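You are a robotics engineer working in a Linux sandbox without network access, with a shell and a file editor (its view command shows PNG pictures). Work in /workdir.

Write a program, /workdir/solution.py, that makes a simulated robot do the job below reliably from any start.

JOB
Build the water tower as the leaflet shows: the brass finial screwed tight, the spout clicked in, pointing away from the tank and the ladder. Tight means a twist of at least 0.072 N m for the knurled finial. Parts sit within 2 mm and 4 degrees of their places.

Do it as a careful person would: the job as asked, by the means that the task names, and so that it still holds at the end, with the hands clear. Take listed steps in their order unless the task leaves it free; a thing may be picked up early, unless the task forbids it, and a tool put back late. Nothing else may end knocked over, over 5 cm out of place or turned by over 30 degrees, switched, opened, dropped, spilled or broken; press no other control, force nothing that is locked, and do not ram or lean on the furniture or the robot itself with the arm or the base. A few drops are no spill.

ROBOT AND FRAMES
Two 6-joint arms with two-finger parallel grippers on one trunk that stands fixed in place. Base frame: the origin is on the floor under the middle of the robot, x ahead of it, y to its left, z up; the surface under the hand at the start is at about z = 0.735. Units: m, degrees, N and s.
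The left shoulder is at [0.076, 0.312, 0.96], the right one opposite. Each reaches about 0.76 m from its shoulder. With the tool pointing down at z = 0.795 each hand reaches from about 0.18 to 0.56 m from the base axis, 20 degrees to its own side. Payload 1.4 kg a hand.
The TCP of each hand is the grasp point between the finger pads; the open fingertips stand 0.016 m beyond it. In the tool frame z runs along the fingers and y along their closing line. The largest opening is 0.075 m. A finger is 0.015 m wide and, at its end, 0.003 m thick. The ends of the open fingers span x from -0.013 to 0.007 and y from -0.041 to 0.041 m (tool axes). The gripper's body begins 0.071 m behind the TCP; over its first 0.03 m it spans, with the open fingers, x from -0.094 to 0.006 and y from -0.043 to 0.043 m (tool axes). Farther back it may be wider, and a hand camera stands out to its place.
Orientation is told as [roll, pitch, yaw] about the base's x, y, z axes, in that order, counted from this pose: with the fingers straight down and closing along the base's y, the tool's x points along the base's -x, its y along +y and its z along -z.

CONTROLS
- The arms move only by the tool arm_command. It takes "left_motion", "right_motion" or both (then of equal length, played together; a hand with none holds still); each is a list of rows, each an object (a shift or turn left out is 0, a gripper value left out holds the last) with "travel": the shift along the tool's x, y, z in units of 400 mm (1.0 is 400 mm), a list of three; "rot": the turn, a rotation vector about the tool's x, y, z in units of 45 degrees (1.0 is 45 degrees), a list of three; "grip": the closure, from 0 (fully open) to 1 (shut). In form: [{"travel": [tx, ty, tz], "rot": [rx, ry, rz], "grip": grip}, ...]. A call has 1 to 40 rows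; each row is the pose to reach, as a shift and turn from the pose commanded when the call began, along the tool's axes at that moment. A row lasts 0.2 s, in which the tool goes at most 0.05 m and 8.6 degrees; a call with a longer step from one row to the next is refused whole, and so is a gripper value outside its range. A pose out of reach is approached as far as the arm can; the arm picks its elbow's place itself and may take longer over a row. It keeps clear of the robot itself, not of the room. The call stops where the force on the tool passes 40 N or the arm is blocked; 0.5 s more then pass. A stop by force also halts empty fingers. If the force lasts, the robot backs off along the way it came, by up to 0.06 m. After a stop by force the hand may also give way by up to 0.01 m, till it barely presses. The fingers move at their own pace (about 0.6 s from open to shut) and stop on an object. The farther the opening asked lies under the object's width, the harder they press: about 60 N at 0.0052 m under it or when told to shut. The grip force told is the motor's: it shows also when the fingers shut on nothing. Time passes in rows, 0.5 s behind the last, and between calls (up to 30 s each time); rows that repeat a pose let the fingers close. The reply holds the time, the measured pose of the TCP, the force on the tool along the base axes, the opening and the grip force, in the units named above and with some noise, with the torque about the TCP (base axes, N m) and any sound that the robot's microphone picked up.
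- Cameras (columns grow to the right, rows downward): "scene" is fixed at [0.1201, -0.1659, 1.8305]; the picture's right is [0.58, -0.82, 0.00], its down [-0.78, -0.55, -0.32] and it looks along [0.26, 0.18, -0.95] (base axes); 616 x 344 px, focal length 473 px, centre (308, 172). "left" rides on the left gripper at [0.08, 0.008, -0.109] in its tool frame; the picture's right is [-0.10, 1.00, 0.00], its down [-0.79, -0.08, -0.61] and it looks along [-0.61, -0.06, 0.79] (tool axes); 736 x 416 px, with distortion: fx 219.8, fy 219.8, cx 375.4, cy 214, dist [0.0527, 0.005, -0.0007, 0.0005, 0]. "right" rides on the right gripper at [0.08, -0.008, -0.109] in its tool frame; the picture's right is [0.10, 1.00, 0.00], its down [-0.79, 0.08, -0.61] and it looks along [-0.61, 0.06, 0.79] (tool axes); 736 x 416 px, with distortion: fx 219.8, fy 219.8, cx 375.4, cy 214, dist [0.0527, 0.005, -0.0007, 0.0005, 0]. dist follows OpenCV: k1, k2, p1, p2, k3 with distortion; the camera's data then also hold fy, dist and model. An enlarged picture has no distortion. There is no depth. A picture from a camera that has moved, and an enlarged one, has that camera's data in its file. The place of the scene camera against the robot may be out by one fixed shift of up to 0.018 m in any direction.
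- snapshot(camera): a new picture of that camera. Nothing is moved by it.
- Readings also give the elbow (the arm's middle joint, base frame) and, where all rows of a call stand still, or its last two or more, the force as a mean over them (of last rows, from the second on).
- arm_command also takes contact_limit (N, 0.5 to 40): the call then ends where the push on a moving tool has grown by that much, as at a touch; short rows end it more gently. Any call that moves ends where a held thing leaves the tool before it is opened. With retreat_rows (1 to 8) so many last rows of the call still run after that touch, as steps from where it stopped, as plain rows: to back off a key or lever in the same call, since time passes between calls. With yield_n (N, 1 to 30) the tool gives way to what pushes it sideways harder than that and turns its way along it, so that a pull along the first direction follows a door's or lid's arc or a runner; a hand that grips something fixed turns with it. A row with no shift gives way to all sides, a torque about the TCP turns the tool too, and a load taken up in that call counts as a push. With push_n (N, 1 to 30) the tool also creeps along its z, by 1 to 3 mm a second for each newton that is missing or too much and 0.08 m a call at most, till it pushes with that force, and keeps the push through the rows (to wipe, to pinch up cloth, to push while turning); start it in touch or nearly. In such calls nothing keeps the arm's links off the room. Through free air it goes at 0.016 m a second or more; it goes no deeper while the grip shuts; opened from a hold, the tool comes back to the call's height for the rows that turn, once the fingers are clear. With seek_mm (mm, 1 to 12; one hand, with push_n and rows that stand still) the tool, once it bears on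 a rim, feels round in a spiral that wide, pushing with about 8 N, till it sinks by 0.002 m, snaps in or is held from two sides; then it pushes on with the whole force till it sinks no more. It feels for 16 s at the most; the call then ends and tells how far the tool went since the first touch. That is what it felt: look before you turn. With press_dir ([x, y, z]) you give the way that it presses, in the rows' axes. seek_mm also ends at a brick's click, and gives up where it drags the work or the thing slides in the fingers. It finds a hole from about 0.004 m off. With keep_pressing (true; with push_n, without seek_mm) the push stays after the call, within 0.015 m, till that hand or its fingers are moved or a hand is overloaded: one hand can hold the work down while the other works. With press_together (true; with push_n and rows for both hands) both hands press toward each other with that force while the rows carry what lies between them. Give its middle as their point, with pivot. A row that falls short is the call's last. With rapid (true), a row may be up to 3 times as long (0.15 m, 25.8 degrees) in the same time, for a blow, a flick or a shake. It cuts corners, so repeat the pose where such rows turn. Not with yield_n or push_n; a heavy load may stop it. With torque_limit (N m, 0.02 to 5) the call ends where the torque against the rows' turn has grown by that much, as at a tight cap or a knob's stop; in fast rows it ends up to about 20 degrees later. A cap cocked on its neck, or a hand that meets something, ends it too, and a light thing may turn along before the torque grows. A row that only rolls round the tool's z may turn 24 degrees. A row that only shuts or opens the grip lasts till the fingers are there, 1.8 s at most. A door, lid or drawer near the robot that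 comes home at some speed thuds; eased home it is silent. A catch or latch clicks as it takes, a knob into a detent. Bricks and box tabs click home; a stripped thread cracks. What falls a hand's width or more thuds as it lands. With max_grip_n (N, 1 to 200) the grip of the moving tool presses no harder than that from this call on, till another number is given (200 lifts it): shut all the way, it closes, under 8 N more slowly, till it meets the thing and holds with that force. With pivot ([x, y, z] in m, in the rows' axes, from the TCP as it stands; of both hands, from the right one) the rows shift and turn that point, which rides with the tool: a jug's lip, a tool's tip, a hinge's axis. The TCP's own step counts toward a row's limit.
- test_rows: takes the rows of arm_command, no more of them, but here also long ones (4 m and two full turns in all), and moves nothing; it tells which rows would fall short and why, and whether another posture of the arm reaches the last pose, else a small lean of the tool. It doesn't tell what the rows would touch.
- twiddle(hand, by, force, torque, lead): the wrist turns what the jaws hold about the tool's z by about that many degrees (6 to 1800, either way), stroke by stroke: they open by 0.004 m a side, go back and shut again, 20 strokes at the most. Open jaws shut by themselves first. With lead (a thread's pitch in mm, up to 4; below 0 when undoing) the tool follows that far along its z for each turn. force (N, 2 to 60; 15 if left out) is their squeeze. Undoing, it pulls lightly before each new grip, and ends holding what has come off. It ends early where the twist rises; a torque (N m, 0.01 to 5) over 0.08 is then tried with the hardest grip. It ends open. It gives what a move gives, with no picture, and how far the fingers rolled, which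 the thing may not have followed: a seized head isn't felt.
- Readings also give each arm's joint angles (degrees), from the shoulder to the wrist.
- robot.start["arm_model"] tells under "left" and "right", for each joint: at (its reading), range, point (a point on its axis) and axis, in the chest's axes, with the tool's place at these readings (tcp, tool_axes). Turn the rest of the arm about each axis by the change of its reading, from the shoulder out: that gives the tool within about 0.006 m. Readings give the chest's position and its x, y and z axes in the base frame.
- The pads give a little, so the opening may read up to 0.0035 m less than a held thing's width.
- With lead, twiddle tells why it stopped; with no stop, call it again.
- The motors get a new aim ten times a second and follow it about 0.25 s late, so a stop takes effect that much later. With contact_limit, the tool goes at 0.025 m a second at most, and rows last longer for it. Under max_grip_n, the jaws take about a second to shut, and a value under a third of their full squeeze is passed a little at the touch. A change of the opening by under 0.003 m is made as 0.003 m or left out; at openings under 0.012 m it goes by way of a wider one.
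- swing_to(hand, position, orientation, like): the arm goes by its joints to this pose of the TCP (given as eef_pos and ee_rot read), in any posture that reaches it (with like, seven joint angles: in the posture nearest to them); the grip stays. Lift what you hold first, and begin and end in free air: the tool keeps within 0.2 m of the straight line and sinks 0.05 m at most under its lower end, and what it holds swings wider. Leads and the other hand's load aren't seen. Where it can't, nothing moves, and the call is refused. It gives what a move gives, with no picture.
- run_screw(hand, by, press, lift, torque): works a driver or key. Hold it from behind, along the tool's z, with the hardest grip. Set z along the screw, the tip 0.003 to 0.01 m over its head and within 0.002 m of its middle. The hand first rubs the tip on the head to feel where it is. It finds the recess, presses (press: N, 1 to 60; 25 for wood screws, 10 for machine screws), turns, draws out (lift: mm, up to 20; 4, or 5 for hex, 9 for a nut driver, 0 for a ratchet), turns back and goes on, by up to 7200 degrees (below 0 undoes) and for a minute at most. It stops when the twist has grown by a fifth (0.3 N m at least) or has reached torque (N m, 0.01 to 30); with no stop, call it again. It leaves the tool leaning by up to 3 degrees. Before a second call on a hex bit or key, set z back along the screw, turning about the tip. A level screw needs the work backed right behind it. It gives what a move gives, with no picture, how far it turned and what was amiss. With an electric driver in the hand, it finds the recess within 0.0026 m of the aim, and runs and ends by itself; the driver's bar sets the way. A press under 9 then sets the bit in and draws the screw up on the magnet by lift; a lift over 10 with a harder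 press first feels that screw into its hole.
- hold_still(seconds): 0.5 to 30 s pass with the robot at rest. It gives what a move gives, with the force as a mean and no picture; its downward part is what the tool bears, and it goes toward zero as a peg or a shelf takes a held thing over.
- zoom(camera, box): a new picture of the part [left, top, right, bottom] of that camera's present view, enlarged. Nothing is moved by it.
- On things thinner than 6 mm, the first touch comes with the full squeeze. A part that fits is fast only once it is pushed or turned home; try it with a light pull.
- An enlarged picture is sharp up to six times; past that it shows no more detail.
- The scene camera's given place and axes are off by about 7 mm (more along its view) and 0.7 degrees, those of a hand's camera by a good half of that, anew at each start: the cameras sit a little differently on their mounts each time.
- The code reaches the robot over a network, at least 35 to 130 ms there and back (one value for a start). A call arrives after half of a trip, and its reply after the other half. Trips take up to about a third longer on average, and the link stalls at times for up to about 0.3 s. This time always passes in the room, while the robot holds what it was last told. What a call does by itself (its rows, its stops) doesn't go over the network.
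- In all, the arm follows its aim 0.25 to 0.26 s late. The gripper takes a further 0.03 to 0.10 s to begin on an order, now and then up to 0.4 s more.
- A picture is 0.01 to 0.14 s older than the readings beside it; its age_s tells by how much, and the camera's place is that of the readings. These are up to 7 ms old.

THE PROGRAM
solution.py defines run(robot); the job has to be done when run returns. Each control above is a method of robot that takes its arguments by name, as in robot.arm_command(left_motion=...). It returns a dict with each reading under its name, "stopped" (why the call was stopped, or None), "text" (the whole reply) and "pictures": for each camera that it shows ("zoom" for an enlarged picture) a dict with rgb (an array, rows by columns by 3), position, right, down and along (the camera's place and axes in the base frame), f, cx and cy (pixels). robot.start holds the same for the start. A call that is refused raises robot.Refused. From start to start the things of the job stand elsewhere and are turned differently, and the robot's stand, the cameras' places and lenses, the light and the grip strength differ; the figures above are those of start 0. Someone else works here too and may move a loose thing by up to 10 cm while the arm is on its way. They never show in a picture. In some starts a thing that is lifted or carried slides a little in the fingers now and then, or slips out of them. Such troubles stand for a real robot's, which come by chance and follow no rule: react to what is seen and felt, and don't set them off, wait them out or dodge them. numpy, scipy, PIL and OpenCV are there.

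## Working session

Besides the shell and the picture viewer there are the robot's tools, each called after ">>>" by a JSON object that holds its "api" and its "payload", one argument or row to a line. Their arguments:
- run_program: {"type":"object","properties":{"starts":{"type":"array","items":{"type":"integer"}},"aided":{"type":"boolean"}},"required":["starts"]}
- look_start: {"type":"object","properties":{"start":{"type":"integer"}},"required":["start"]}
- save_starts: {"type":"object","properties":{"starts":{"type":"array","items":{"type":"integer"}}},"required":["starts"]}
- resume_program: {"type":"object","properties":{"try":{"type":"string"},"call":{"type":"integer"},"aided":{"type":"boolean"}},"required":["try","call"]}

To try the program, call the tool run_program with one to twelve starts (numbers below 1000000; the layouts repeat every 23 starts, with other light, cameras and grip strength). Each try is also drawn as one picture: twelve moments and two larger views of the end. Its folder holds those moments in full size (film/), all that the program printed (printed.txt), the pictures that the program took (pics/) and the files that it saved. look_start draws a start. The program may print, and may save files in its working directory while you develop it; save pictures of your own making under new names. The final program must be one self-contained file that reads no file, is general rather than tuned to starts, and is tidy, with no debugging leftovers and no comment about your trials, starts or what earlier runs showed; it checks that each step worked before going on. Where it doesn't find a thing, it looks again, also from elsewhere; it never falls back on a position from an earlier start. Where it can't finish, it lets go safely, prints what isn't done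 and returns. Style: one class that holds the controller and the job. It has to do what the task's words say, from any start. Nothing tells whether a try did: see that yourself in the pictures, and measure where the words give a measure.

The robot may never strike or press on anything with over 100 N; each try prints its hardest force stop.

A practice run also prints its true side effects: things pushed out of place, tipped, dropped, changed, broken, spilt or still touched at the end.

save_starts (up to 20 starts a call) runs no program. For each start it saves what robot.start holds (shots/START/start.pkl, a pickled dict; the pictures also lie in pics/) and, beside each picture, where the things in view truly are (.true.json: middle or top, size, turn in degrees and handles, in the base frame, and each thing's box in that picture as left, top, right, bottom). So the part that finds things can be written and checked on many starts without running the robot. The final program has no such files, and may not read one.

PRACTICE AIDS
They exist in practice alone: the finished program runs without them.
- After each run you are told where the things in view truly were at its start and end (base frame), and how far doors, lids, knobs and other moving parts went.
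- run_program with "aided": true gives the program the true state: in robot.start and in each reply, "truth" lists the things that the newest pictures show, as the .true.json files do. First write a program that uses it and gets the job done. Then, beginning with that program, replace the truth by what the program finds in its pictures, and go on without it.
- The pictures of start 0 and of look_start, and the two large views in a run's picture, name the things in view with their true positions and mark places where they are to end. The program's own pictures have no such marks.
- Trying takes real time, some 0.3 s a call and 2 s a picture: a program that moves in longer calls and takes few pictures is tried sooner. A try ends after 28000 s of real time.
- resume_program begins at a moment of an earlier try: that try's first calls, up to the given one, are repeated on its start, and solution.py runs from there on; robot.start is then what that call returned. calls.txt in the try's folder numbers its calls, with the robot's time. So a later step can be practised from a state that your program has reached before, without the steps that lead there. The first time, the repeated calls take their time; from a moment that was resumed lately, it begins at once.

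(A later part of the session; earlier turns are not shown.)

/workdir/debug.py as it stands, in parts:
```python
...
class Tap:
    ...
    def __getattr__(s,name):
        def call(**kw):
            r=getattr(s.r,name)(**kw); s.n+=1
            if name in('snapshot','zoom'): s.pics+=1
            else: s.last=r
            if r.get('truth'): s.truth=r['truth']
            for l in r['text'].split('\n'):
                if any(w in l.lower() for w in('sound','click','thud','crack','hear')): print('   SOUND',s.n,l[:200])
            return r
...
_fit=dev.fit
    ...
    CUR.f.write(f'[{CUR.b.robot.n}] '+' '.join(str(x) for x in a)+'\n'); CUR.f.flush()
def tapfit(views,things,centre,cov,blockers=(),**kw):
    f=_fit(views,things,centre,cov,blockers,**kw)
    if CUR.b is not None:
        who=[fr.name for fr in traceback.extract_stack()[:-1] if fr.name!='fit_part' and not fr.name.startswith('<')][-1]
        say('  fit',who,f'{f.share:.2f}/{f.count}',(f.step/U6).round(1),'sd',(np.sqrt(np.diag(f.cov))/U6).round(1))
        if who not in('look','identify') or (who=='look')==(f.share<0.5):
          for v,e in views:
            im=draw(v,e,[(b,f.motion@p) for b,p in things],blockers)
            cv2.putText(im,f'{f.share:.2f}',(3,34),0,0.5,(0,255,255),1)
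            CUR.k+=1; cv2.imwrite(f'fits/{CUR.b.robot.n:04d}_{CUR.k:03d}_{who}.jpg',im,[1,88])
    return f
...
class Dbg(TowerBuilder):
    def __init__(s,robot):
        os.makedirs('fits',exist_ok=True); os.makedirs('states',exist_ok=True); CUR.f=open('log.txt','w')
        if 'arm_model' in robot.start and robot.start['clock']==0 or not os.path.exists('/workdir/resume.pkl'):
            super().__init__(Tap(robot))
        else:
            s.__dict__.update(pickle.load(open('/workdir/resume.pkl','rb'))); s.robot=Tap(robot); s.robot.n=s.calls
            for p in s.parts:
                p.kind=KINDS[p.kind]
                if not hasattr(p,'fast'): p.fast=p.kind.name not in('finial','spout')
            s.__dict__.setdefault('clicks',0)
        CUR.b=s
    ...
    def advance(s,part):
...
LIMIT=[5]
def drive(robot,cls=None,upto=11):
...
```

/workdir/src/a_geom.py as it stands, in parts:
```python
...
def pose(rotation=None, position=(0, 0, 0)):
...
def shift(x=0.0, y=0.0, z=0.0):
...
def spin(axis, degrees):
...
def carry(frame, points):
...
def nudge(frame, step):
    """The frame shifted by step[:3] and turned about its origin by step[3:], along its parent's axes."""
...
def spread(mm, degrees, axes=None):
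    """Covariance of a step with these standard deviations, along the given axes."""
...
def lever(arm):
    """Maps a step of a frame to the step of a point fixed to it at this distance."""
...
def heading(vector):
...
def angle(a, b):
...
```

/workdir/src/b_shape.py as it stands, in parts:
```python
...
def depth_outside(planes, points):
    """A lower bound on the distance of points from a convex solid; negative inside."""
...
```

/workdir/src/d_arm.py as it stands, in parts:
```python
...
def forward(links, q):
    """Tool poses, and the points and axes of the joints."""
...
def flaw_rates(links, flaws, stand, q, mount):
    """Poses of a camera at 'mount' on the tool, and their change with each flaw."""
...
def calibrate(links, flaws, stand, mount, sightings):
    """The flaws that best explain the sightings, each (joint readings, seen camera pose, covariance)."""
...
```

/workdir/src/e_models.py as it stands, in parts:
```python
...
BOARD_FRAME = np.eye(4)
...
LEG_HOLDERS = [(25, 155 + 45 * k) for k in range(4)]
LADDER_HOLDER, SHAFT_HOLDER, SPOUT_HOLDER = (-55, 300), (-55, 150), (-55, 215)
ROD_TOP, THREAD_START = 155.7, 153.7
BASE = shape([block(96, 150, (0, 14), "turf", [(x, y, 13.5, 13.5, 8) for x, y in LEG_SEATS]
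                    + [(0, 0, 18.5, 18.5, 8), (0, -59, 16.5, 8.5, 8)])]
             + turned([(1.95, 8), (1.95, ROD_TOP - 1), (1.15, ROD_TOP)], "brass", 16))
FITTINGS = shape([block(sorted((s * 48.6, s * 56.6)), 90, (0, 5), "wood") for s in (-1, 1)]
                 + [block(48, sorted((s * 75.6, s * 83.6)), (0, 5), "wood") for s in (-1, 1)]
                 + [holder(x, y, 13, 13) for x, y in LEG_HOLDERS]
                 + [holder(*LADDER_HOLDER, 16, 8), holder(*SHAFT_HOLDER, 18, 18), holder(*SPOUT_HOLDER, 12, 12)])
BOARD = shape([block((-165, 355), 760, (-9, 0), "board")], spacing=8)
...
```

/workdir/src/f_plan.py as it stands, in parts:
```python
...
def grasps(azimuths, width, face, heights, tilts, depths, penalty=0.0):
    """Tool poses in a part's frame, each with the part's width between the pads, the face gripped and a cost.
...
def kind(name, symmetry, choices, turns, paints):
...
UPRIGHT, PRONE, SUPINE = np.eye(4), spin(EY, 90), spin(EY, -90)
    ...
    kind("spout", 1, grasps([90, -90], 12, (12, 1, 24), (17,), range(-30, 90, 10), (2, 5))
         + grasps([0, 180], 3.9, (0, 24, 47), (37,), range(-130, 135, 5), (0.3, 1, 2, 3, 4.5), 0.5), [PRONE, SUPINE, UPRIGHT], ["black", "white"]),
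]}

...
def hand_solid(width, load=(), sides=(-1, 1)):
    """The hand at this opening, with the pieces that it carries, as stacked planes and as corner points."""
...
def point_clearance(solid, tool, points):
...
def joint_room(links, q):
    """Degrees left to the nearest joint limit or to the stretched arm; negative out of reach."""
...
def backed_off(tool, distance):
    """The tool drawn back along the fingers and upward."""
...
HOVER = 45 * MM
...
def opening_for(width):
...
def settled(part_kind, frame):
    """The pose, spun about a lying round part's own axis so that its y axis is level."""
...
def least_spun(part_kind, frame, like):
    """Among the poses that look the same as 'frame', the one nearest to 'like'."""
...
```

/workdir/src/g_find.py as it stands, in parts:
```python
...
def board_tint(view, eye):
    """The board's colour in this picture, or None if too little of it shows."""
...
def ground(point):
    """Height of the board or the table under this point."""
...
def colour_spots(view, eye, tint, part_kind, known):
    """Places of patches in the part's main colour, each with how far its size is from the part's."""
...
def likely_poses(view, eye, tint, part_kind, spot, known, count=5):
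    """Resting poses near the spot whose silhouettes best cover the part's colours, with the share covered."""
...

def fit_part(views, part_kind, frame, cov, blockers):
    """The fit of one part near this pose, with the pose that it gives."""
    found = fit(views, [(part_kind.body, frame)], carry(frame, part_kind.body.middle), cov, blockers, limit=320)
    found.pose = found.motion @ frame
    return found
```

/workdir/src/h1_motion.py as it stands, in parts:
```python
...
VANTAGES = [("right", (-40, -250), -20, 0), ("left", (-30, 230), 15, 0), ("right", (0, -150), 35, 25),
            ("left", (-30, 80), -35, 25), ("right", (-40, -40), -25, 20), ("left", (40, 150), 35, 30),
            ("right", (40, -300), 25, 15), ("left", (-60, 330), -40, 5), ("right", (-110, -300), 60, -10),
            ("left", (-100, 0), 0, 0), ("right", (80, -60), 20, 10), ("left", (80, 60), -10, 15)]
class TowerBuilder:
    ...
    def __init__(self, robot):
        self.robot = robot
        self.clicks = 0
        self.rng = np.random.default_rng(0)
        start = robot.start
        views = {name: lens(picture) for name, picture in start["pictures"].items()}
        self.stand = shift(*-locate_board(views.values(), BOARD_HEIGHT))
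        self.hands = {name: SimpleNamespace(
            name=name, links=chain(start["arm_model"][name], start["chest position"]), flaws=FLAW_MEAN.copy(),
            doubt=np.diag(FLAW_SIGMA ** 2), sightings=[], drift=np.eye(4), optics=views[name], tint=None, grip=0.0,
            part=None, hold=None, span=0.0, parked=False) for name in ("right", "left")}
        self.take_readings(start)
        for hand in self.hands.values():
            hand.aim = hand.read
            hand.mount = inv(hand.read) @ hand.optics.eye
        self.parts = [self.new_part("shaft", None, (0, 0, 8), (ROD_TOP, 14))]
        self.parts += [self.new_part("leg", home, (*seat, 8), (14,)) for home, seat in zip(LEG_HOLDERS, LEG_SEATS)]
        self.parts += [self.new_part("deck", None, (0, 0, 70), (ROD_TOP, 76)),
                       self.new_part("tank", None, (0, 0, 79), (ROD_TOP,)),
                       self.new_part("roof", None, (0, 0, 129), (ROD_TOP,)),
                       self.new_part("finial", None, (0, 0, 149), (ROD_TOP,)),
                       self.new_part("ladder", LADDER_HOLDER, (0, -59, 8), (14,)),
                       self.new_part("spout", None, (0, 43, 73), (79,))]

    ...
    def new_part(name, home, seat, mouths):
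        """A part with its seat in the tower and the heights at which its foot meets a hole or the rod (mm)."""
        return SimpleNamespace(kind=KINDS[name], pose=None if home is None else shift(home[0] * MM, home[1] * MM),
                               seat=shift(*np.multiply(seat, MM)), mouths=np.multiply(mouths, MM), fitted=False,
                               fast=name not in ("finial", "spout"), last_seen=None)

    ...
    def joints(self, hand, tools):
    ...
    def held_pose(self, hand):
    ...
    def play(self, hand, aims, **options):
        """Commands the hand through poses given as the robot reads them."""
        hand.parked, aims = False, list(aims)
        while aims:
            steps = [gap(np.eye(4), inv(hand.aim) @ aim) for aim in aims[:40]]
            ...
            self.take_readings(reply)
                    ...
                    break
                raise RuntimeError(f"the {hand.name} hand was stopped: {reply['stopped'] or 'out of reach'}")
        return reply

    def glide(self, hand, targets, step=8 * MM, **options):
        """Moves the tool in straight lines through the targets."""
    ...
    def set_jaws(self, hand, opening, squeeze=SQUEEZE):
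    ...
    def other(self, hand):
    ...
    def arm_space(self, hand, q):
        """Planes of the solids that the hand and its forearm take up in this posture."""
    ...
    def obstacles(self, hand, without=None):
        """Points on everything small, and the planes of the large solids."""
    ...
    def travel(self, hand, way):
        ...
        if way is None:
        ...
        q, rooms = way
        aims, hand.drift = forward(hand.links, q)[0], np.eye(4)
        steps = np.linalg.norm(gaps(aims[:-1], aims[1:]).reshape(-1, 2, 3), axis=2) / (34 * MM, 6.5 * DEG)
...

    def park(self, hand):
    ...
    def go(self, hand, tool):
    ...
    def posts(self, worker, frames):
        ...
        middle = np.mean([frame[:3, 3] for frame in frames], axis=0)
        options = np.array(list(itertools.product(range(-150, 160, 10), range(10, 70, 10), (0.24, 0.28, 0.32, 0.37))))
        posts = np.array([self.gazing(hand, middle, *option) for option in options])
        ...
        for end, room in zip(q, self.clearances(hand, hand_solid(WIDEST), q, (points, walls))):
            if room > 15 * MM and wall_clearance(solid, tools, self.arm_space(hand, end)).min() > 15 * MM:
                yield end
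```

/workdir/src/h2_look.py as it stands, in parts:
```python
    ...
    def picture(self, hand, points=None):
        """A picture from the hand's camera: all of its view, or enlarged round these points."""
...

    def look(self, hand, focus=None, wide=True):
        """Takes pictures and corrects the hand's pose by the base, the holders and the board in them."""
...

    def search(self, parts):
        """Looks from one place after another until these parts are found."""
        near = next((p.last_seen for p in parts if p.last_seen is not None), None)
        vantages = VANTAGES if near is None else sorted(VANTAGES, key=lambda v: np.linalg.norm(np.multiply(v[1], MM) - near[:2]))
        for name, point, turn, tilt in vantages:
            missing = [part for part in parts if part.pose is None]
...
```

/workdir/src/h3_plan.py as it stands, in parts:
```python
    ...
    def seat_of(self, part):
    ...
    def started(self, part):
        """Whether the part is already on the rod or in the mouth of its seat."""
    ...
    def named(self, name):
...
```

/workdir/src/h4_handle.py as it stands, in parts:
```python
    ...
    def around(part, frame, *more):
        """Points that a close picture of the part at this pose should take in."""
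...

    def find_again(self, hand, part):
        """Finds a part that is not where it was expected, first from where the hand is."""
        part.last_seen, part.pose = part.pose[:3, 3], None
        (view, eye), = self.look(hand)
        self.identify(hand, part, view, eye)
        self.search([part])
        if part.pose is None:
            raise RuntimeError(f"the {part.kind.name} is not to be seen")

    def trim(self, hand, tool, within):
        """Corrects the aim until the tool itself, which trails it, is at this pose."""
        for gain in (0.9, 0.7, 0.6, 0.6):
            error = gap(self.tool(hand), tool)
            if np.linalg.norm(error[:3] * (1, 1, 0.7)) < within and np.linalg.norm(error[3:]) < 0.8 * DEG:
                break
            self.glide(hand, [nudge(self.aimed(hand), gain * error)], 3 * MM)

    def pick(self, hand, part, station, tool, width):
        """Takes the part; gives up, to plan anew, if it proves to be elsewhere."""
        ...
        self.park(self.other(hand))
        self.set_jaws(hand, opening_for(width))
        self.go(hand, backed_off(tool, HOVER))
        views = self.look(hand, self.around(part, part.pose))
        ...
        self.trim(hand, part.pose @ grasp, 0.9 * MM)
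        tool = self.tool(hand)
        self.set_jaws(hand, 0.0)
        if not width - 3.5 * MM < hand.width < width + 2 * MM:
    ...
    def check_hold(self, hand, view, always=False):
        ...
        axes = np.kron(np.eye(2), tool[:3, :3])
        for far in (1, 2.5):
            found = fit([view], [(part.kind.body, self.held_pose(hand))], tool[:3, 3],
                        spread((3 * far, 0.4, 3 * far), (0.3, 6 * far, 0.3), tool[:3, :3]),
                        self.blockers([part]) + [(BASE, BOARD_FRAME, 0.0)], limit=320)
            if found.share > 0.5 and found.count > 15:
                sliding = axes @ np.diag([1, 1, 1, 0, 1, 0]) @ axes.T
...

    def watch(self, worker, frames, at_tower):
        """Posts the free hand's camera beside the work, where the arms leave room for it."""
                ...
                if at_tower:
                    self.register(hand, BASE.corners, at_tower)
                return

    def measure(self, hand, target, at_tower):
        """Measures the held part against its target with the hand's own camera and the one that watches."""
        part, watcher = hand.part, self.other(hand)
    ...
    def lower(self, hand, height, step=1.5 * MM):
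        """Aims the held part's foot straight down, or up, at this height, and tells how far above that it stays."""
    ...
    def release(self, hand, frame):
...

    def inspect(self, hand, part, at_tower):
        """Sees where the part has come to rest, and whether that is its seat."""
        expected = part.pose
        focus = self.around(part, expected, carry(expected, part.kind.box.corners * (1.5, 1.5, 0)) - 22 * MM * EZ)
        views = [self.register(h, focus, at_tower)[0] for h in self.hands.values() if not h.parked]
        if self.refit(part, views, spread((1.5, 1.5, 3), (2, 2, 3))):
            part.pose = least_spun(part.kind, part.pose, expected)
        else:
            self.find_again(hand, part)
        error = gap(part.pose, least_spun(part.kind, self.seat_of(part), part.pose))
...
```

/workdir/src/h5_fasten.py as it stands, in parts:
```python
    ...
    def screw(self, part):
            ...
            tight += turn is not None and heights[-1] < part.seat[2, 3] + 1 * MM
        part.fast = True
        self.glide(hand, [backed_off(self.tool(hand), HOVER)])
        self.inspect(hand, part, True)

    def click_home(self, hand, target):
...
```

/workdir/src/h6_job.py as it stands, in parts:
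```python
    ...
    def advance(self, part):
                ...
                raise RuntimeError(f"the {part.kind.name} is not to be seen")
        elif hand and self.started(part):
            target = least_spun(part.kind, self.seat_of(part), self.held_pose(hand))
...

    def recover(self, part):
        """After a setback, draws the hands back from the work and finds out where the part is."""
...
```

```bash
cd /workdir && python3 - <<'EOF'
def sub(f,a,b,n=1):
    s=open('src/'+f).read(); assert s.count(a)>=1,(f,a); assert n==0 or s.count(a)==n,(f,a,s.count(a)); open('src/'+f,'w').write(s.replace(a,b))
def between(f,a,b,new):
    s=open('src/'+f).read(); i=s.index(a); j=s.index(b,i) if b else len(s); open('src/'+f,'w').write(s[:i]+new+s[j:])
# --- looking
between('h2_look.py','    def look(self','    def search(self','''    def landmarks(self, bodies, parts):
        """These fixed shapes and fitted parts as things to fit, and what may hide them."""
        return [(body, BOARD_FRAME) for body in bodies] + [(p.kind.body, p.pose) for p in parts], self.blockers(parts)

    def look(self, hand, focus=None, wide=True):
        """Takes pictures and corrects the hand's pose by the tower, the holders and the board in them."""
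        views = ([self.picture(hand)] if wide else []) + ([] if focus is None else [self.picture(hand, focus)])
        eye = self.tool(hand) @ hand.mount
        rates = flaw_rates(hand.links, hand.flaws, self.stand, hand.q, hand.mount)[1][0]
        cov = rates @ hand.doubt @ rates.T + spread(0.8, 0.15)
        marks, blockers = self.landmarks((BASE, FITTINGS, BOARD), [part for part in self.parts if part.fitted])
        found = fit([(view, eye) for view in views], marks, eye[:3, 3], cov, blockers, tries=20)
        if found.share > 0.6 and found.count > 30:
            seen = inv(found.motion) @ eye
            if wide:
                hand.sightings.append((hand.q, seen, np.linalg.inv(found.info + np.linalg.inv(spread(40, 8)))))
                hand.flaws, hand.doubt = calibrate(hand.links, hand.flaws, self.stand, hand.mount, hand.sightings)
            hand.drift, hand.sure = np.eye(4), True
            hand.drift = seen @ inv(self.tool(hand) @ hand.mount)
        eye = self.tool(hand) @ hand.mount
        if wide and hand.tint is None:
            hand.tint = board_tint(views[0], eye)
        return [(view, eye) for view in views]

    def register(self, hand, focus, at_tower):
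        """Takes a close picture and places the hand by the tower or the holders in it.

        Gives the picture with its camera's pose, and the doubt left about the hand, as a step about the tool.
        """
        view, eye, centre = self.picture(hand, focus), self.tool(hand) @ hand.mount, self.tool(hand)[:3, 3]
        marks, blockers = self.landmarks([BASE if at_tower else FITTINGS], [p for p in self.parts if p.fitted and at_tower])
        about = lever(centre - focus.mean(0))
        cov = about @ spread(0.9, (0.25, 0.25, 0.45)) @ about.T
        found = fit([(view, eye)], marks, centre, cov, blockers)
        if found.share < 0.55 or found.count < 25:
            return (view, eye), cov
        hand.drift, hand.sure = inv(found.motion) @ hand.drift, True
        return (view, self.tool(hand) @ hand.mount), found.cov

    def refit(self, part, views, cov, guess=None):
        """Corrects a resting part's pose from these pictures, and tells whether it is there."""
        guess = part.pose if guess is None else guess
        found = fit_part(views, part.kind, guess, cov, self.blockers([part]) + [(BASE, BOARD_FRAME, 0.5 * MM)])
        if found.share > 0.55 and found.count > 20:
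            part.pose = least_spun(part.kind, found.pose, guess)
        return found.share > 0.55 and found.count > 20

    def take_best(self, part, fits):
        best = max((found for found in fits if found.count > 40), key=lambda found: found.score, default=None)
        if best and best.share > 0.65:
            part.pose = settled(part.kind, best.pose)

    def identify(self, hand, part, view, eye):
        """Looks closer at the seat, if the part was last there, and at each patch of its colour in the picture."""
        known, seat = self.blockers([part], 3 * MM) + [(BASE, BOARD_FRAME, 2 * MM)], self.seat_of(part)
        if part.last_pose is not None and np.linalg.norm((part.last_pose - seat)[:2, 3]) < 8 * MM:
            guesses = [seat] + [shift(*seat[:2, 3], z) @ pose(part.last_pose[:3, :3]) for z in part.mouths if z < 0.15]
            close = self.picture(hand, self.around(part, seat))
            self.take_best(part, [fit_part([(close, eye)], part.kind, frame, spread(1.5, (2, 2, 4)),
                                           self.blockers([part]) + [(BASE, BOARD_FRAME, 0.0)]) for frame in guesses])
        known += [(FITTINGS, BOARD_FRAME, 2 * MM)]
        size = np.linalg.norm(np.ptp(part.kind.body.corners, axis=0))
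        for spot, _ in sorted(colour_spots(view, eye, hand.tint, part.kind, known), key=lambda s: s[1])[:3]:
            if part.pose is None:
                close = self.picture(hand, spot + 0.8 * size * np.vstack([np.eye(3), -np.eye(3)]))
                fits = [fit_part([(close, eye)], part.kind, frame, spread((3, 3, 1), (1.5, 1.5, 6)), known, 3)
                        for frame, _ in likely_poses(close, eye, hand.tint, part.kind, spot, known)]
                self.take_best(part, [found for found in fits if not sunk_in_base(part.kind, found.pose)])

''')
between('h2_look.py','        near = next(','        for name, point','''        near = next((part.last_pose[:2, 3] / MM for part in parts if part.last_pose is not None), None)
        vantages = VANTAGES if near is None else sorted(VANTAGES, key=lambda v: np.linalg.norm(v[1] - near))
''')
sub('g_find.py','''def fit_part(views, part_kind, frame, cov, blockers):''','''def sunk_in_base(part_kind, frame):
    return depth_outside(BASE.pieces[0].planes, carry(frame, part_kind.skin)).min() < -3 * MM


def at_rest(part_kind, frame):
    """The pose that a part seen about here must have, standing in a holder or on a level face, and the doubt about it."""
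    for centre, name in HOLDERS:
        held = least_spun(part_kind, shift(*np.multiply(centre, MM)), frame)
        if name == part_kind.name and np.linalg.norm(gap(frame, held) * (1, 1, 1, 0.05, 0.05, 0)) < 5 * MM:
            return held @ spin(EZ, 90 * round(heading((inv(held) @ frame)[:2, 0]) / 90)), spread(0.6, (0.7, 0.7, 2.5))
    ups = [(rest @ twin)[2, :3] for rest in part_kind.rests for twin in part_kind.twins]
    up = frame[:3, :3] @ max(ups, key=lambda direction: direction @ frame[2, :3])
    middle = pose(None, carry(frame, part_kind.body.middle))
    level = middle @ pose(rot(np.cross(up, EZ))) @ inv(middle) @ frame
    height = carry(level, part_kind.body.corners)[:, 2].min() - ground(middle[:3, 3])
    if angle(up, EZ) > 5 or abs(height) > 4 * MM:
        return frame, spread(2, 3)
    return shift(z=-height) @ level, spread((2.5, 2.5, 0.6), (0.7, 0.7, 4))


def fit_part(views, part_kind, frame, cov, blockers, tries=10):''')
sub('g_find.py','cov, blockers, limit=320)','cov, blockers, 320, tries)')
sub('e_models.py','ROD_TOP, THREAD','HOLDERS = [(centre, "leg") for centre in LEG_HOLDERS] + [(LADDER_HOLDER, "ladder"), (SPOUT_HOLDER, "spout")]\nROD_TOP, THREAD')
# --- motion
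sub('h1_motion.py','last_seen=None','last_pose=None')
sub('h1_motion.py','span=0.0, parked=False)','span=0.0, parked=False, sure=False)')
sub('h1_motion.py','        self.clicks = 0\n','        self.clicks = 0\n        self.berth = 25 * MM\n')
sub('h1_motion.py','''                raise RuntimeError(f"the {hand.name} hand was stopped''','''                self.berth += 20 * MM * ("other arm" in reply["text"])
                raise RuntimeError(f"the {hand.name} hand was stopped''')
sub('h1_motion.py','aims, hand.drift = forward(hand.links, q)[0], np.eye(4)','aims, hand.drift, hand.sure = forward(hand.links, q)[0], np.eye(4), False')
sub('h1_motion.py','(0.24, 0.28, 0.32, 0.37)','(0.26, 0.3, 0.34, 0.38)')
sub('h1_motion.py','self.arm_space(hand, end)).min() > 15 * MM','self.arm_space(hand, end)).min() > self.berth')
# --- handling
between('h4_handle.py','    def find_again','    def trim','''    def find_again(self, hand, part):
        """Finds a part that is not where it was expected, first from where the hand is."""
        part.last_pose, part.pose = part.pose, None
        (view, eye), = self.look(hand)
        self.identify(hand, part, view, eye)
        self.find(part)

    def find(self, part):
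        self.search([part])
        if part.pose is None:
            raise RuntimeError(f"the {part.kind.name} is not to be seen")
        self.judge(part)

    def judge(self, part):
        error = gap(part.pose, least_spun(part.kind, self.seat_of(part), part.pose))
        part.fitted = part.fast and np.linalg.norm(error[:3]) < 1.8 * MM and np.linalg.norm(error[3:]) < 3 * DEG

''')
between('h4_handle.py','    def pick(self','        tool = self.tool(hand)\n        self.set_jaws(hand, 0.0)','''    def approach(self, hand, part, tool, width):
        """The opening that passes the part and its neighbours best, and how far off the fingers are clear of it."""
        own, others = carry(part.pose, part.kind.skin), self.obstacles(hand, part)[0]
        way = [backed_off(tool, distance) for distance in np.linspace(0, HOVER, 4)]

        def risk(opening):
            solid = hand_solid(opening)
            return sum(np.exp(-min(point_clearance(solid, t, points) for t in way) / (2 * MM)) for points in (own, others))

        hover = HOVER
        while (hover < 75 * MM and point_clearance(hand_solid(0), backed_off(tool, hover), own) < 10 * MM
               and joint_room(hand.links, self.joints(hand, backed_off(tool, hover + 10 * MM)))[0] > 3):
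            hover += 10 * MM
        return min((opening_for(width + extra * MM) for extra in (0, 4, 8, 13)), key=risk), hover

    def pick(self, hand, part, station, tool, width):
        """Takes the part; gives up, to plan anew, if it proves to be elsewhere."""
        grasp, planned = inv(part.pose) @ tool, part.pose
        self.park(self.other(hand))
        opening, hover = self.approach(hand, part, tool, width)
        self.set_jaws(hand, opening)
        self.go(hand, backed_off(tool, hover))
        guess, doubt = at_rest(part.kind, part.pose)
        if not self.refit(part, self.look(hand, self.around(part, part.pose))[-1:], doubt, guess):
            return self.find_again(hand, part)
        moved_by = gap(planned, part.pose)
        if np.linalg.norm(moved_by[:3]) > 4 * MM or np.linalg.norm(moved_by[3:]) > 5 * DEG:
            return
        tool = part.pose @ grasp
        self.trim(hand, backed_off(tool, hover - 4 * MM), 2 * MM)
        self.glide(hand, [backed_off(tool, 15 * MM)], 7 * MM)
        self.glide(hand, [shift(z=1 * MM) @ tool], 4 * MM)
        views = self.look(hand, self.around(part, part.pose), wide=False)
        if not self.refit(part, views, spread((0.8, 0.8, 0.4), (0.3, 0.3, 1.5))):
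            self.glide(hand, [backed_off(tool, hover)])
            return self.find_again(hand, part)
        self.trim(hand, part.pose @ grasp, 0.9 * MM)
''')
sub('h4_handle.py','''            self.set_jaws(hand, opening_for(width))
            self.glide(hand, [backed_off(tool, HOVER)])''','''            self.set_jaws(hand, opening)
            self.glide(hand, [backed_off(tool, hover)])''')
between('h4_handle.py','        for far in (1, 2.5):','    def watch','''        found = fit([view], [(part.kind.body, self.held_pose(hand))], tool[:3, 3], spread((3, 0.4, 3), (0.3, 6, 0.3), tool[:3, :3]),
                    self.blockers([part]) + [(BASE, BOARD_FRAME, 0.0)], 320, 8)
        if found.share < 0.55 or found.count < 15:
            return spread((1.5, 0.3, 1.5), (0.02, 3, 0.02), tool[:3, :3])
        sliding = axes @ np.diag([1, 1, 1, 0, 1, 0]) @ axes.T
        step = sliding @ found.step
        doubt = 2 * sliding @ found.cov @ sliding + spread(0.25, (0.02, 0.6, 0.02), tool[:3, :3])
        if always or step @ np.linalg.solve(doubt, step) > 16:
            hand.hold = inv(tool) @ nudge(tool, step) @ hand.hold
        return doubt

''')
sub('h4_handle.py','''                    self.register(hand, BASE.corners, at_tower)
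                return
''','''                    self.register(hand, BASE.corners, at_tower)
                if hand.sure:
                    return
        self.park(hand)
''')
sub('h4_handle.py','''[(BASE, BOARD_FRAME, 0.0)], limit=320)
            if found.share > 0.45''','''[(BASE, BOARD_FRAME, 0.0)], 320, 6)
            if found.share > 0.5''')
between('h4_handle.py','    def inspect',None,'''    def inspect(self, hand, part, at_tower):
        """Sees where the part has come to rest, and whether that is its seat."""
        focus = self.around(part, part.pose, carry(part.pose, part.kind.box.corners * (1.5, 1.5, 0)) - 22 * MM * EZ)
        views = [self.register(h, focus, at_tower)[0] for h in self.hands.values() if not h.parked]
        if self.refit(part, views, spread((1.5, 1.5, 3), (2, 2, 3))):
            self.judge(part)
        else:
            self.find_again(hand, part)
''')
sub('h5_fasten.py','''        part.fast = True
        self.glide(hand, [backed_off(self.tool(hand), HOVER)])
        self.inspect(hand, part, True)
''','''        part.pose, part.fitted = shift(z=heights[-1]), True
        self.glide(hand, [backed_off(self.tool(hand), HOVER)])
''')
between('h6_job.py','        if part.pose is None:','        elif hand and self.started','''        if part.pose is None:
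            self.find(part)
''')
between('h6_job.py','    def recover',None,'''    def recover(self, part, again):
        """After a setback, eases the hands off the work and finds out where the part is."""
        for hand in self.hands.values():
            if hand.part and hand.width < hand.span - min(4 * MM, 0.7 * hand.span):
                part.pose, hand.part = self.held_pose(hand), None
                self.set_jaws(hand, opening_for(hand.span))
                self.glide(hand, [backed_off(self.tool(hand), 20 * MM)])
                self.find_again(hand, part)
            elif hand.part and again and self.started(part) and self.held_pose(hand)[2, 3] < part.mouths[0] - 3 * MM:
                self.release(hand, self.held_pose(hand))
                self.inspect(hand, part, True)
            elif hand.part:
                self.glide(hand, [shift(z=(3 if self.started(part) else 12) * MM) @ self.tool(hand)], 4 * MM)
            elif hand.grip == 1:
                self.set_jaws(hand, opening_for(hand.span))
                self.glide(hand, [backed_off(self.tool(hand), HOVER)], 5 * MM)

    def install(self, part):
        """Takes the part to its seat, however many grasps and new beginnings that takes."""
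        setbacks = 0
        for _ in range(30):
            try:
                if setbacks:
                    self.recover(part, setbacks > 1)
                if not part.fitted:
                    self.advance(part)
                setbacks = 0
            except (RuntimeError, self.robot.Refused) as trouble:
                setbacks += 1
                print(f"Setback: {trouble}")
            if part.fitted:
                return
        raise RuntimeError(f"the {part.kind.name} could not be fitted")
''')
sub('f_plan.py','''(0.3, 1, 2, 3, 4.5), 0.5), [PRONE''','''(0.3, 1, 2, 3, 4.5), 0.5)
         + grasps([0, 180], 12, (12, 1, 14), (4, 7), range(-130, 135, 10), (2, 3, 4.5), 0.8), [PRONE''')
s=open('debug.py').read()
s=s.replace("def tapfit(views,things,centre,cov,blockers=(),**kw):\n    f=_fit(views,things,centre,cov,blockers,**kw)","def tapfit(views,things,centre,cov,blockers=(),*a,**kw):\n    f=_fit(views,things,centre,cov,blockers,*a,**kw)")
s=s.replace("(who=='look')==(f.share<0.5)","(who=='look')==(f.share<0.65)")
s=s.replace("            s.__dict__.setdefault('clicks',0)","            s.__dict__.setdefault('clicks',0); s.__dict__.setdefault('berth',0.025); s.setbacks=0\n            for p in s.parts: p.__dict__.setdefault('last_pose',None)\n            for h in s.hands.values(): h.__dict__.setdefault('sure',True)")
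s=s.replace("if any(w in l.lower() for w in('sound','click','thud','crack','hear')):","if any(w in l.lower() for w in('sound','click','thud','crack','hear','out of reach')):")
open('debug.py','w').write(s)
EOF
python3 t23.py "[1,14,16,22,12,0]" spout ladder
```

```text
1 [ 0.465 -0.07 ] ladder r:az90/t50>az90/t50 b7.8 f20.1 w14 (0s) | spout l:az-70/t30>az60/t30 b3.5 f1.1 w12@-130,248 l:az60/t-35>az-90/t55 b4.3 f1.3 w4@-55,215 l:az0/t40>az-90/t40 b8.5 f11.4 w12 (5s)
14 [ 0.465 -0.02 ] ladder l:az0/t40>az0/t40 b8.1 f78.5 w3 (1s) | spout l:az-84/t-0>az60/t-0 b2.0 f4.0 w12@-124,77 l:az60/t-35>az-90/t55 b4.3 f1.3 w4@-55,215 l:az-0/t40>az-90/t40 b8.5 f11.4 w12 (5s)
16 [ 0.415 -0.07 ] ladder r:az90/t50>az90/t50 b7.8 f20.1 w14 (0s) | spout r:az124/t10>az90/t10 b2.6 f2.9 w12@-27,-186 r:az-90/t-35>az90/t55 b4.3 f1.3 w4@-55,215 l:az-90/t50>az0/t50 b6.3 f30.0 w4 (8s)
22 [ 0.465 -0.07 ] ladder r:az90/t50>az90/t50 b7.8 f20.1 w14 (0s) | spout FAIL no way to grasp the spout (1s)
12 [ 0.465 -0.12 ] ladder r:az90/t50>az90/t50 b7.8 f20.1 w14 (0s) | spout l:az58/t-35>az-90/t55 b4.3 f1.3 w4@-55,215 l:az0/t50>az-90/t50 b8.5 f10.9 w12 (2s)
0 [ 0.415 -0.12 ] ladder r:az90/t50>az90/t50 b7.8 f20.1 w14 (1s) | spout r:az29/t0>az60/t0 b2.0 f4.0 w12@1,-212 r:az-120/t-35>az90/t55 b4.3 f1.3 w4@-55,215 l:az-90/t50>az0/t50 b6.3 f30.0 w4 (9s)
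```

```bash
cd /workdir && cp runs/020_start12/states/0685_finial.pkl resume.pkl && cat > solution.py <<'EOF'
import sys; sys.path.insert(0,'/workdir')
from debug import *
class D(Dbg):
    def __init__(s,r):
        super().__init__(r); f=s.named('finial'); f.pose=shift(z=0.1481); f.fitted=True
def run(robot): LIMIT[0]=3; drive(robot,D)
EOF
```

```text
(no output)
```

>>> {"api": "resume_program", "payload": {
  "try": "020_start12",
  "call": 685
}}

```text
start 12: the program ran to its end; ended at 2433 s after 593 calls; force stops 0; side effects: none; picture: runs/023_start12/film.png
truly, at the start (base frame, m): boarded pipe shaft middle [0.384, 0.255, 0.775], turned 33.0 degrees; timber leg middle [0.49, 0.17, 0.778], turned -90.0 degrees; timber leg middle [0.49, 0.125, 0.778], turned -90.0 degrees; timber leg middle [0.49, 0.08, 0.778], turned -90.0 degrees; timber leg middle [0.49, 0.035, 0.778], turned -90.0 degrees; plank deck middle [0.335, -0.465, 0.751], turned 116.0 degrees; stave tank middle [0.502, -0.346, 0.769], turned 113.0 degrees; conical roof middle [0.548, -0.437, 0.754], turned 38.0 degrees; ladder middle [0.41, 0.18, 0.79], turned -90.0 degrees; knurled finial middle [0.314, -0.367, 0.751], turned -79.0 degrees; filler spout middle [0.351, 0.052, 0.75], turned 148.0 degrees; tower base middle [0.465, -0.12, 0.822], turned -90.0 degrees; blue project board middle [0.56, -0.12, 0.742], turned -90.0 degrees; blue plug middle [0.57, 0.574, 0.741], turned 180.0 degrees; blue lead middle [0.59, 0.421, 0.737]; water tower leaflet middle [0.717, -0.12, 0.877], turned -90.0 degrees
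truly, at the end (base frame, m): timber leg middle [0.439, -0.059, 0.791], turned 179.0 degrees; plank deck middle [0.459, -0.082, 0.826], turned -91.0 degrees; stave tank middle [0.459, -0.083, 0.853], turned 109.0 degrees; conical roof middle [0.46, -0.083, 0.888], turned 79.0 degrees; ladder middle [0.458, -0.146, 0.803], turned -91.0 degrees; knurled finial middle [0.46, -0.082, 0.91], turned -125.0 degrees; filler spout middle [0.46, -0.024, 0.845], turned -91.0 degrees; tower base middle [0.46, -0.082, 0.827], turned -91.0 degrees; blue project board middle [0.56, -0.12, 0.742], turned -90.0 degrees; green club t-shirt middle [0.433, -0.78, 0.765], its own corners (two of the hem, then the upper outer ends) [[0.356, -0.759, 0.737], [0.422, -0.809, 0.74], [0.421, -0.866, 0.736], [0.378, -0.691, 0.736]], the middle of its top edge [0.532, -0.805, 0.744], 18% lying open; blue plug middle [0.57, 0.574, 0.741], turned 180.0 degrees; blue lead middle [0.59, 0.421, 0.737]
   SOUND 915 heard: snap
[1066] spout Setback: the spout is not to be seen
[1125] spout Setback: the spout is not to be seen
[1181] spout Setback: the left hand was stopped: stopped in row 4 (left hand): the held thing left the tool; the commanded pose is now the measured one
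Setback: the spout is not to be seen
[1278] spout Traceback (most recent call last):
  File "/workdir/debug.py", line 69, in advance
    try: super().advance(part)
         ~~~~~~~~~~~~~~~^^^^^^
  File "<all>", line 1921, in advance
    self.find(part)
    ~~~~~~~~~^^^^^^
  File "<all>", line 1557, in find
    raise RuntimeError(f"the {part.kind.name} is not to be seen")
RuntimeError: the spout is not to be seen

During handling of the above exception, another exception occurred:

Traceback (most recent call last):
  File "/workdir/debug.py", line 78, in install
    try: super().install(part)
         ~~~~~~~~~~~~~~~^^^^^^
  File "/workdir/debug.py", line 73, in advance
    if s.setbacks>LIMIT[0]: raise KeyError('too many setbacks: '+str(e))
                            ^^^^^^^^^^^^^^^^^^^^^^^^^^^^^^^^^^^^^^^^^^^^
KeyError: 'too many setbacks: the spout is not to be seen'
shaft:7m/3t@173 leg:2m/1t@209 leg:2m/2t@257 leg:2m/3t@312 leg:2m/1t@346 deck:3m/0t@424 tank:2m/0t@481 roof:2m/0t@521 ladder:8m/4t@829 spout:15m/3t@1278
end calls 1278 pics 275 clock 2432.8 O [ 0.477 -0.138  0.744]
shaft*(0.1,0.0,7.5;t0.1,y89.2) leg*(21.0,22.7,8.0;t0.0,y-90.0) leg*(21.3,-23.1,8.0;t0.1,y89.7) leg*(-21.0,22.7,7.9;t0.1,y-90.7) leg*(-21.0,-23.3,8.0;t0.1,y89.7) deck*(0.5,0.5,69.9;t0.0,y0.2) tank*(0.7,-0.1,78.8;t0.5,y0.5) roof*(0.5,0.6,128.9;t0.1,y45.5) finial*(0.0,0.0,148.1;t0.0,y0.0) ladder*(0.4,-58.7,8.0;t1.3,y-0.3) spout?
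```

```bash
cd /workdir && D=runs/023_start12; stat -c '%y %n' $D/states/* | cut -c12-19,36- | sed 's/runs.*states.//' | tr '\n' ' '; echo; grep -E "PLAN|SETBACK" $D/log.txt | cut -c1-150; awk -F'[][]' '$2>=686 && $2<=745' $D/log.txt | sed 's/ sd .*//' | cut -c1-150 | head -70
```

```text
03:11:38 0685_ladder.pkl 03:12:03 0698_ladder.pkl 03:12:32 0702_ladder.pkl 03:13:07 0715_ladder.pkl 03:13:20 0720_ladder.pkl 03:13:41 0735_ladder.pkl 03:16:14 0790_ladder.pkl 03:16:46 0803_ladder.pkl 03:18:13 0829_spout.pkl 03:18:43 0843_spout.pkl 03:19:55 0872_spout.pkl 03:20:25 0887_spout.pkl 03:22:30 0923_spout.pkl 03:23:09 0937_spout.pkl 03:23:21 0940_spout.pkl 03:28:14 0996_spout.pkl 03:28:25 1000_spout.pkl 03:31:14 1066_spout.pkl 03:33:46 1125_spout.pkl 03:35:22 1160_spout.pkl 03:35:34 1164_spout.pkl 03:35:45 1168_spout.pkl 03:38:38 1232_spout.pkl 03:40:50 1278_end.pkl 
[685] PLAN ladder right take az90/t50 (-55.0,300.0,0.0;t0.0,y0.0) w14 0.5s
[698] PLAN ladder right put az-75/t44 (-15.0,-231.0,0.0;t0.0,y15.0) w14 6.2s
[702] PLAN ladder right put az-75/t50 (-15.0,-231.0,0.0;t0.0,y15.0) w14 5.9s
[715] PLAN ladder right take az105/t-40 (-13.6,-231.3,1.6;t0.3,y-165.3) w14 1.1s
[720] PLAN ladder right take az104/t-40 (-10.9,-235.4,1.9;t0.1,y-165.9) w14 1.1s
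[735] PLAN ladder right put az-90/t-40 (0.0,-59.0,8.0;t0.0,y0.0) w14 0.0s
[790] PLAN ladder right take az-90/t-40 (0.9,-59.7,10.0;t0.5,y-0.0) w14 1.3s
[829] PLAN spout left take az58/t-35 (-139.5,161.1,7.4;t90.1,y-26.9) w4 1.1s
[843] PLAN spout left put az-90/t55 (-55.0,215.0,0.0;t0.0,y90.0) w4 1.1s
[872] PLAN spout left take az2/t50 (-54.7,214.9,0.1;t0.5,y92.1) w12 0.2s
[887] PLAN spout left put az-90/t50 (0.4,43.5,72.9;t0.0,y0.2) w12 0.0s
[923] PLAN spout left take az-90/t60 (0.8,43.2,72.9;t0.2,y-0.4) w12 0.5s
[937] PLAN spout left put az-90/t60 (0.4,43.5,72.9;t0.0,y0.2) w12 0.0s
[940] PLAN spout left put az-90/t52 (0.4,43.5,72.9;t0.0,y0.2) w12 0.0s
[996] PLAN spout left take az-90/t60 (0.2,44.5,73.2;t0.8,y0.0) w12 0.5s
[1000] PLAN spout left take az-89/t59/l-3 (-2.3,47.3,75.4;t3.5,y1.1) w12 0.8s
[1066] SETBACK spout the spout is not to be seen ['advance', 'pick', 'find_again', 'find']
[1125] SETBACK spout the spout is not to be seen ['advance', 'find']
[1160] PLAN spout left take az-92/t59 (3.5,66.0,74.7;t3.0,y-2.3) w12 0.7s
[1164] PLAN spout left take az-91/t55/l-3 (1.9,77.1,78.5;t5.6,y-0.6) w12 0.4s
[1168] PLAN spout left take az-91/t54/l-3 (2.1,82.8,79.4;t6.4,y-0.7) w12 0.3s
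[1181] SETBACK spout the left hand was stopped: stopped in row 4 (left hand): the held thing left the tool; the commanded pose is now the measured one
[1278] SETBACK spout the spout is not to be seen ['advance', 'find']
[686] set_jaws r n1 lag [ 0.4  1.   0.7 -0.4  0.1  0. ] F [-3.2 -0.2 -1.6] w34.3 tcp [ -2.9 -17.  210.7]
[687] travel r n21 lag [-3.4 -0.8 -0.3 -0.2 -0.2  0.7] F [-0.4 -1.   0.2] w34.3 tcp [-58.3 266.5  84.7]
[689]   fit look 0.84/607 [-2.1  0.5  1.7 -0.1  0.2  0.1]
[689]   fit refit 0.74/319 [ 0.  -0.6  0.3  0.4  0.1  1.2]
[690] trim r n2 lag [-0.5  0.1  0.6 -0.1 -0.   0.1] F [-3.2 -3.7  1. ] w34.3 tcp [-52.5 268.8  82.5]
[691] pick r n6 lag [-2.3 -2.  -0.4 -0.2  0.3  0.4] F [-3.4 -3.8  1.5] w34.3 tcp [-56.9 281.7  48.7]
[692] pick r n4 lag [-2.5 -1.3  0.4 -0.3  0.3  0.5] F [-2.5 -4.8  2.1] w34.3 tcp [-57.3 288.8  36.9]
[693]   fit look 0.97/266 [-0.1 -0.   0.1  0.1  0.  -0.1]
[693]   fit refit 0.70/319 [ 0.   0.  -0.2 -0.3 -0.   1.1]
[694] trim r n2 lag [-2.2 -0.4  0.4  0.   0.2  0.1] F [-3.7 -4.   1.7] w34.3 tcp [-54.5 290.9  35.2]
[695] set_jaws r n4 lag [-1.2  0.1  0.6  0.1  0.1  0.2] F [2.3 2.7 1.5] w13.3 tcp [-53.5 291.4  35.4]
[696] pick r n4 lag [-2.2  0.  -3.2  0.   0.2  0.1] F [ 0.5  0.5 -1.5] w13.3 part (-54.7,299.9,12.6;t0.1,y1.9)
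[697]   fit look 0.96/192 [ 0.7  0.3  1.5 -0.  -0.1 -0. ]
[697]   fit check_hold 0.76/319 [  0.5 -14.7   2.4   6.7   0.3   0.3]
[698] pick r n5 lag [-0.7  0.1 -2.2  0.   0.3 -0.2] F [ 3.6  5.  -1.7] w13.3 part (-52.6,274.4,49.0;t6.8,y1.5)
[698] PLAN ladder right put az-75/t44 (-15.0,-231.0,0.0;t0.0,y15.0) w14 6.2s
[700] travel r n37 lag [0.4 1.1 0.9 0.4 0.4 0.5] F [-0.8 -0.7  1.4] w13.3 part (-18.3,-217.1,49.5;t0.6,y-164.5)
[702]   fit look 1.00/152 [ 2.1 -0.3 -0.8 -0.1 -0.2  0.2]
[702]   fit check_hold 0.74/318 [  3.2 -12.   -5.3   6.3   1.8   0.1]
[702] PLAN ladder right put az-75/t50 (-15.0,-231.0,0.0;t0.0,y15.0) w14 5.9s
[703] travel r n11 lag [ 0.9  1.   0.9  0.2 -0.2  0.1] F [-0.8  1.   1.7] w13.3 part (-17.9,-215.6,48.5;t0.3,y-164.9)
[705]   fit look 1.00/141 [ 1.7 -1.  -0.7 -0.2 -0.1  0.1]
[705]   fit check_hold 0.72/318 [ 0.1 -0.2 -0.   0.7  0.3  0.2]
[706] set_down r n5 lag [ 1.   0.1  0.5 -0.1 -0.2  0. ] F [0.1 0.9 0.9] w13.3 part (-13.9,-231.1,16.4;t0.2,y-164.9)
[707] lower r n3 lag [ 0.7 -0.3  0.2 -0.1 -0.1  0.1] F [-2.  -0.8  0.4] w13.3 part (-14.3,-231.5,4.1;t0.2,y-164.9)
[708]   fit register 0.00/0 [0. 0. 0. 0. 0. 0.]
[708]   fit check_hold 0.80/318 [ 0.2 -0.5 -0.   0.6  0.3  0.1]
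[709] trim r n1 lag [ 0.6 -0.7  0.7 -0.3 -0.2  0.1] F [ 0.3 -0.4  1.4] w13.3 part (-15.0,-231.6,3.6;t0.2,y-164.9)
[710] trim r n1 lag [ 0.6 -0.8  1.1 -0.4 -0.2  0.1] F [-0.1 -0.1  0.9] w13.3 part (-15.1,-231.4,3.5;t0.2,y-165.0)
[711] lower r n3 lag [ 0.9 -1.8  2.5 -0.7 -0.3  0.1] F [-4.6 -0.7  3.9] w13.3 part (-14.8,-232.6,0.9;t0.5,y-165.0)
[712] set_jaws r n1 lag [ 0.7 -1.7  1.6 -0.7 -0.2  0. ] F [-2.4 -0.5  1.8] w21.1 tcp [ -16.9 -225.2   34.6]
[713] release r n4 lag [ 0.4 -0.7 -2.7 -0.1  0.3  0.2] F [ 2.1 -0.2 -2.3] w21.1 tcp [ -18.  -219.9   46.3]
[714] release r n4 lag [ 0.   0.  -2.6 -0.1  0.5  0.2] F [-0.4 -0.4 -3.7] w21.1 tcp [ -21.8 -206.8   73.5]
[715]   fit register 0.00/0 [0. 0. 0. 0. 0. 0.]
[715]   fit refit 0.74/319 [ 1.5 -0.6  1.6  0.3  0.1 -0.3]
[715] PLAN ladder right take az105/t-40 (-13.6,-231.3,1.6;t0.3,y-165.3) w14 1.1s
[716] set_jaws r n1 lag [-0.1 -0.3 -2.1 -0.1  0.2  0.2] F [ 3.3  0.6 -0.9] w34.3 tcp [ -21.9 -207.1   73.9]
[718] travel r n48 lag [ 0.5 -0.9  1.9 -0.6  0.   0.1] F [-0.7 -1.2  1. ] w34.3 tcp [ -19.9 -205.2  108.4]
[720]   fit look 0.92/65 [-0.   1.4 -1.2  0.3  0.2  0.1]
[720]   fit refit 0.72/250 [ 2.5 -3.9  1.9  0.1  0.  -0.7]
[720] PLAN ladder right take az104/t-40 (-10.9,-235.4,1.9;t0.1,y-165.9) w14 1.1s
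[721] set_jaws r n1 lag [ 0.3 -0.5  1.1 -0.4  0.   0. ] F [ 0.1 -0.2  2. ] w34.3 tcp [ -19.6 -207.2  109.5]
[722] travel r n9 lag [ 0.6 -0.7  0.7 -0.4  0.2  0.3] F [ 0.1 -0.3  2.2] w34.3 tcp [ -17.1 -208.8  107.4]
[724]   fit look 0.91/66 [ 0.3  0.7 -0.8  0.2  0.1  0.2]
[724]   fit refit 0.74/242 [-0.1 -0.   1.9  0.1  0.  -0.4]
[725] trim r n2 lag [-0.1 -0.7  0.7 -0.4  0.2  0.2] F [-2.3 -0.6  1.4] w34.3 tcp [ -17.7 -209.5  103.8]
[726] pick r n9 lag [-0.1  0.9  0.2 -0.1 -0.3 -0.4] F [-2.2 -0.6  2.2] w34.3 tcp [ -12.8 -227.    50.7]
[727] pick r n4 lag [ 0.   0.3  0.6 -0.  -0.3 -0.4] F [-2.2  0.5  2. ] w34.3 tcp [ -11.5 -232.6   38. ]
[728]   fit look 0.00/0 [0. 0. 0. 0. 0. 0.]
[728]   fit refit 0.73/229 [-0.2 -2.4  1.5 -0.1 -0.  -0.2]
[729] trim r n1 lag [ 0.3  0.9 -0.3 -0.1 -0.2 -0.3] F [-0.8  0.3  1. ] w34.3 tcp [ -11.4 -234.5   36.9]
[730] trim r n1 lag [-0.4  0.2 -1.  -0.2 -0.1 -0.2] F [ 1.6  0.9 -0.6] w34.3 tcp [ -12.3 -235.7   36.8]
[731] trim r n1 lag [-0.6  0.4 -1.4 -0.3  0.  -0. ] F [-1.1  0.3 -1.1] w34.3 tcp [ -12.1 -235.2   37. ]
[732] set_jaws r n4 lag [ 0.7  0.6 -0.9 -0.2 -0.1 -0.1] F [0.9 0.9 0.3] w13.3 tcp [ -10.8 -235.    37.4]
[733] pick r n4 lag [ 0.7  0.5 -2.5 -0.2 -0.2 -0. ] F [ 1.6  0.  -1.8] w13.3 part (-9.9,-237.8,18.1;t0.1,y-166.3)
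[734]   fit look 0.00/0 [0. 0. 0. 0. 0. 0.]
[734]   fit check_hold 0.73/205 [-0.1  0.5  0.3 -0.1  0.3 -0.1]
[735] pick r n5 lag [ 0.3 -0.4 -1.8 -0.3  0.   0.1] F [ 3.8  2.2 -2.3] w13.3 part (-13.3,-227.1,51.7;t0.2,y-166.2)
[735] PLAN ladder right put az-90/t-40 (0.0,-59.0,8.0;t0.0,y0.0) w14 0.0s
[737] travel r n43 lag [ 0.7 -1.4 -0.9 -0.5 -0.1  0. ] F [-0.8 -0.8  0.9] w13.3 part (0.6,-72.6,55.0;t0.5,y0.0)
[739]   fit look 0.61/800 [-2.9  3.   0.5 -0.3 -0.1 -1.4]
[739]   fit check_hold 0.68/204 [-0.1 -0.5  0.3  0.  -0.2 -0.1]
[740] set_jaws l n1 lag [ 0.  -0.2 -0.5 -0.  -0.2  0.1] F [ 0.  -0.1 -0.4] w74.9 tcp [-214.   577.4  253.1]
[741] travel l n29 lag [ 1.7 -0.4 -0.4 -0.   0.  -0. ] F [-0.3  2.2  1.1] w74.9 tcp [-106.7   -5.8   68. ]
[742]   fit look 0.81/432 [-0.6 -0.5 -0.3 -0.2 -0.3 -0.1]
[743]   fit register 0.68/450 [ 0.5  1.3 -0.   0.  -0.  -0.8]
[744] set_down r n5 lag [ 0.6 -0.8 -1.  -0.  -0.2  0.2] F [ 0.3 -1.3  1.7] w13.3 part (0.6,-59.8,22.0;t0.2,y0.2)
[745] lower r n2 lag [-0.1 -0.5 -0.6 -0.  -0.1  0.2] F [-3.1  0.4  1.2] w13.3 part (-0.2,-59.6,18.5;t0.1,y0.2)
```

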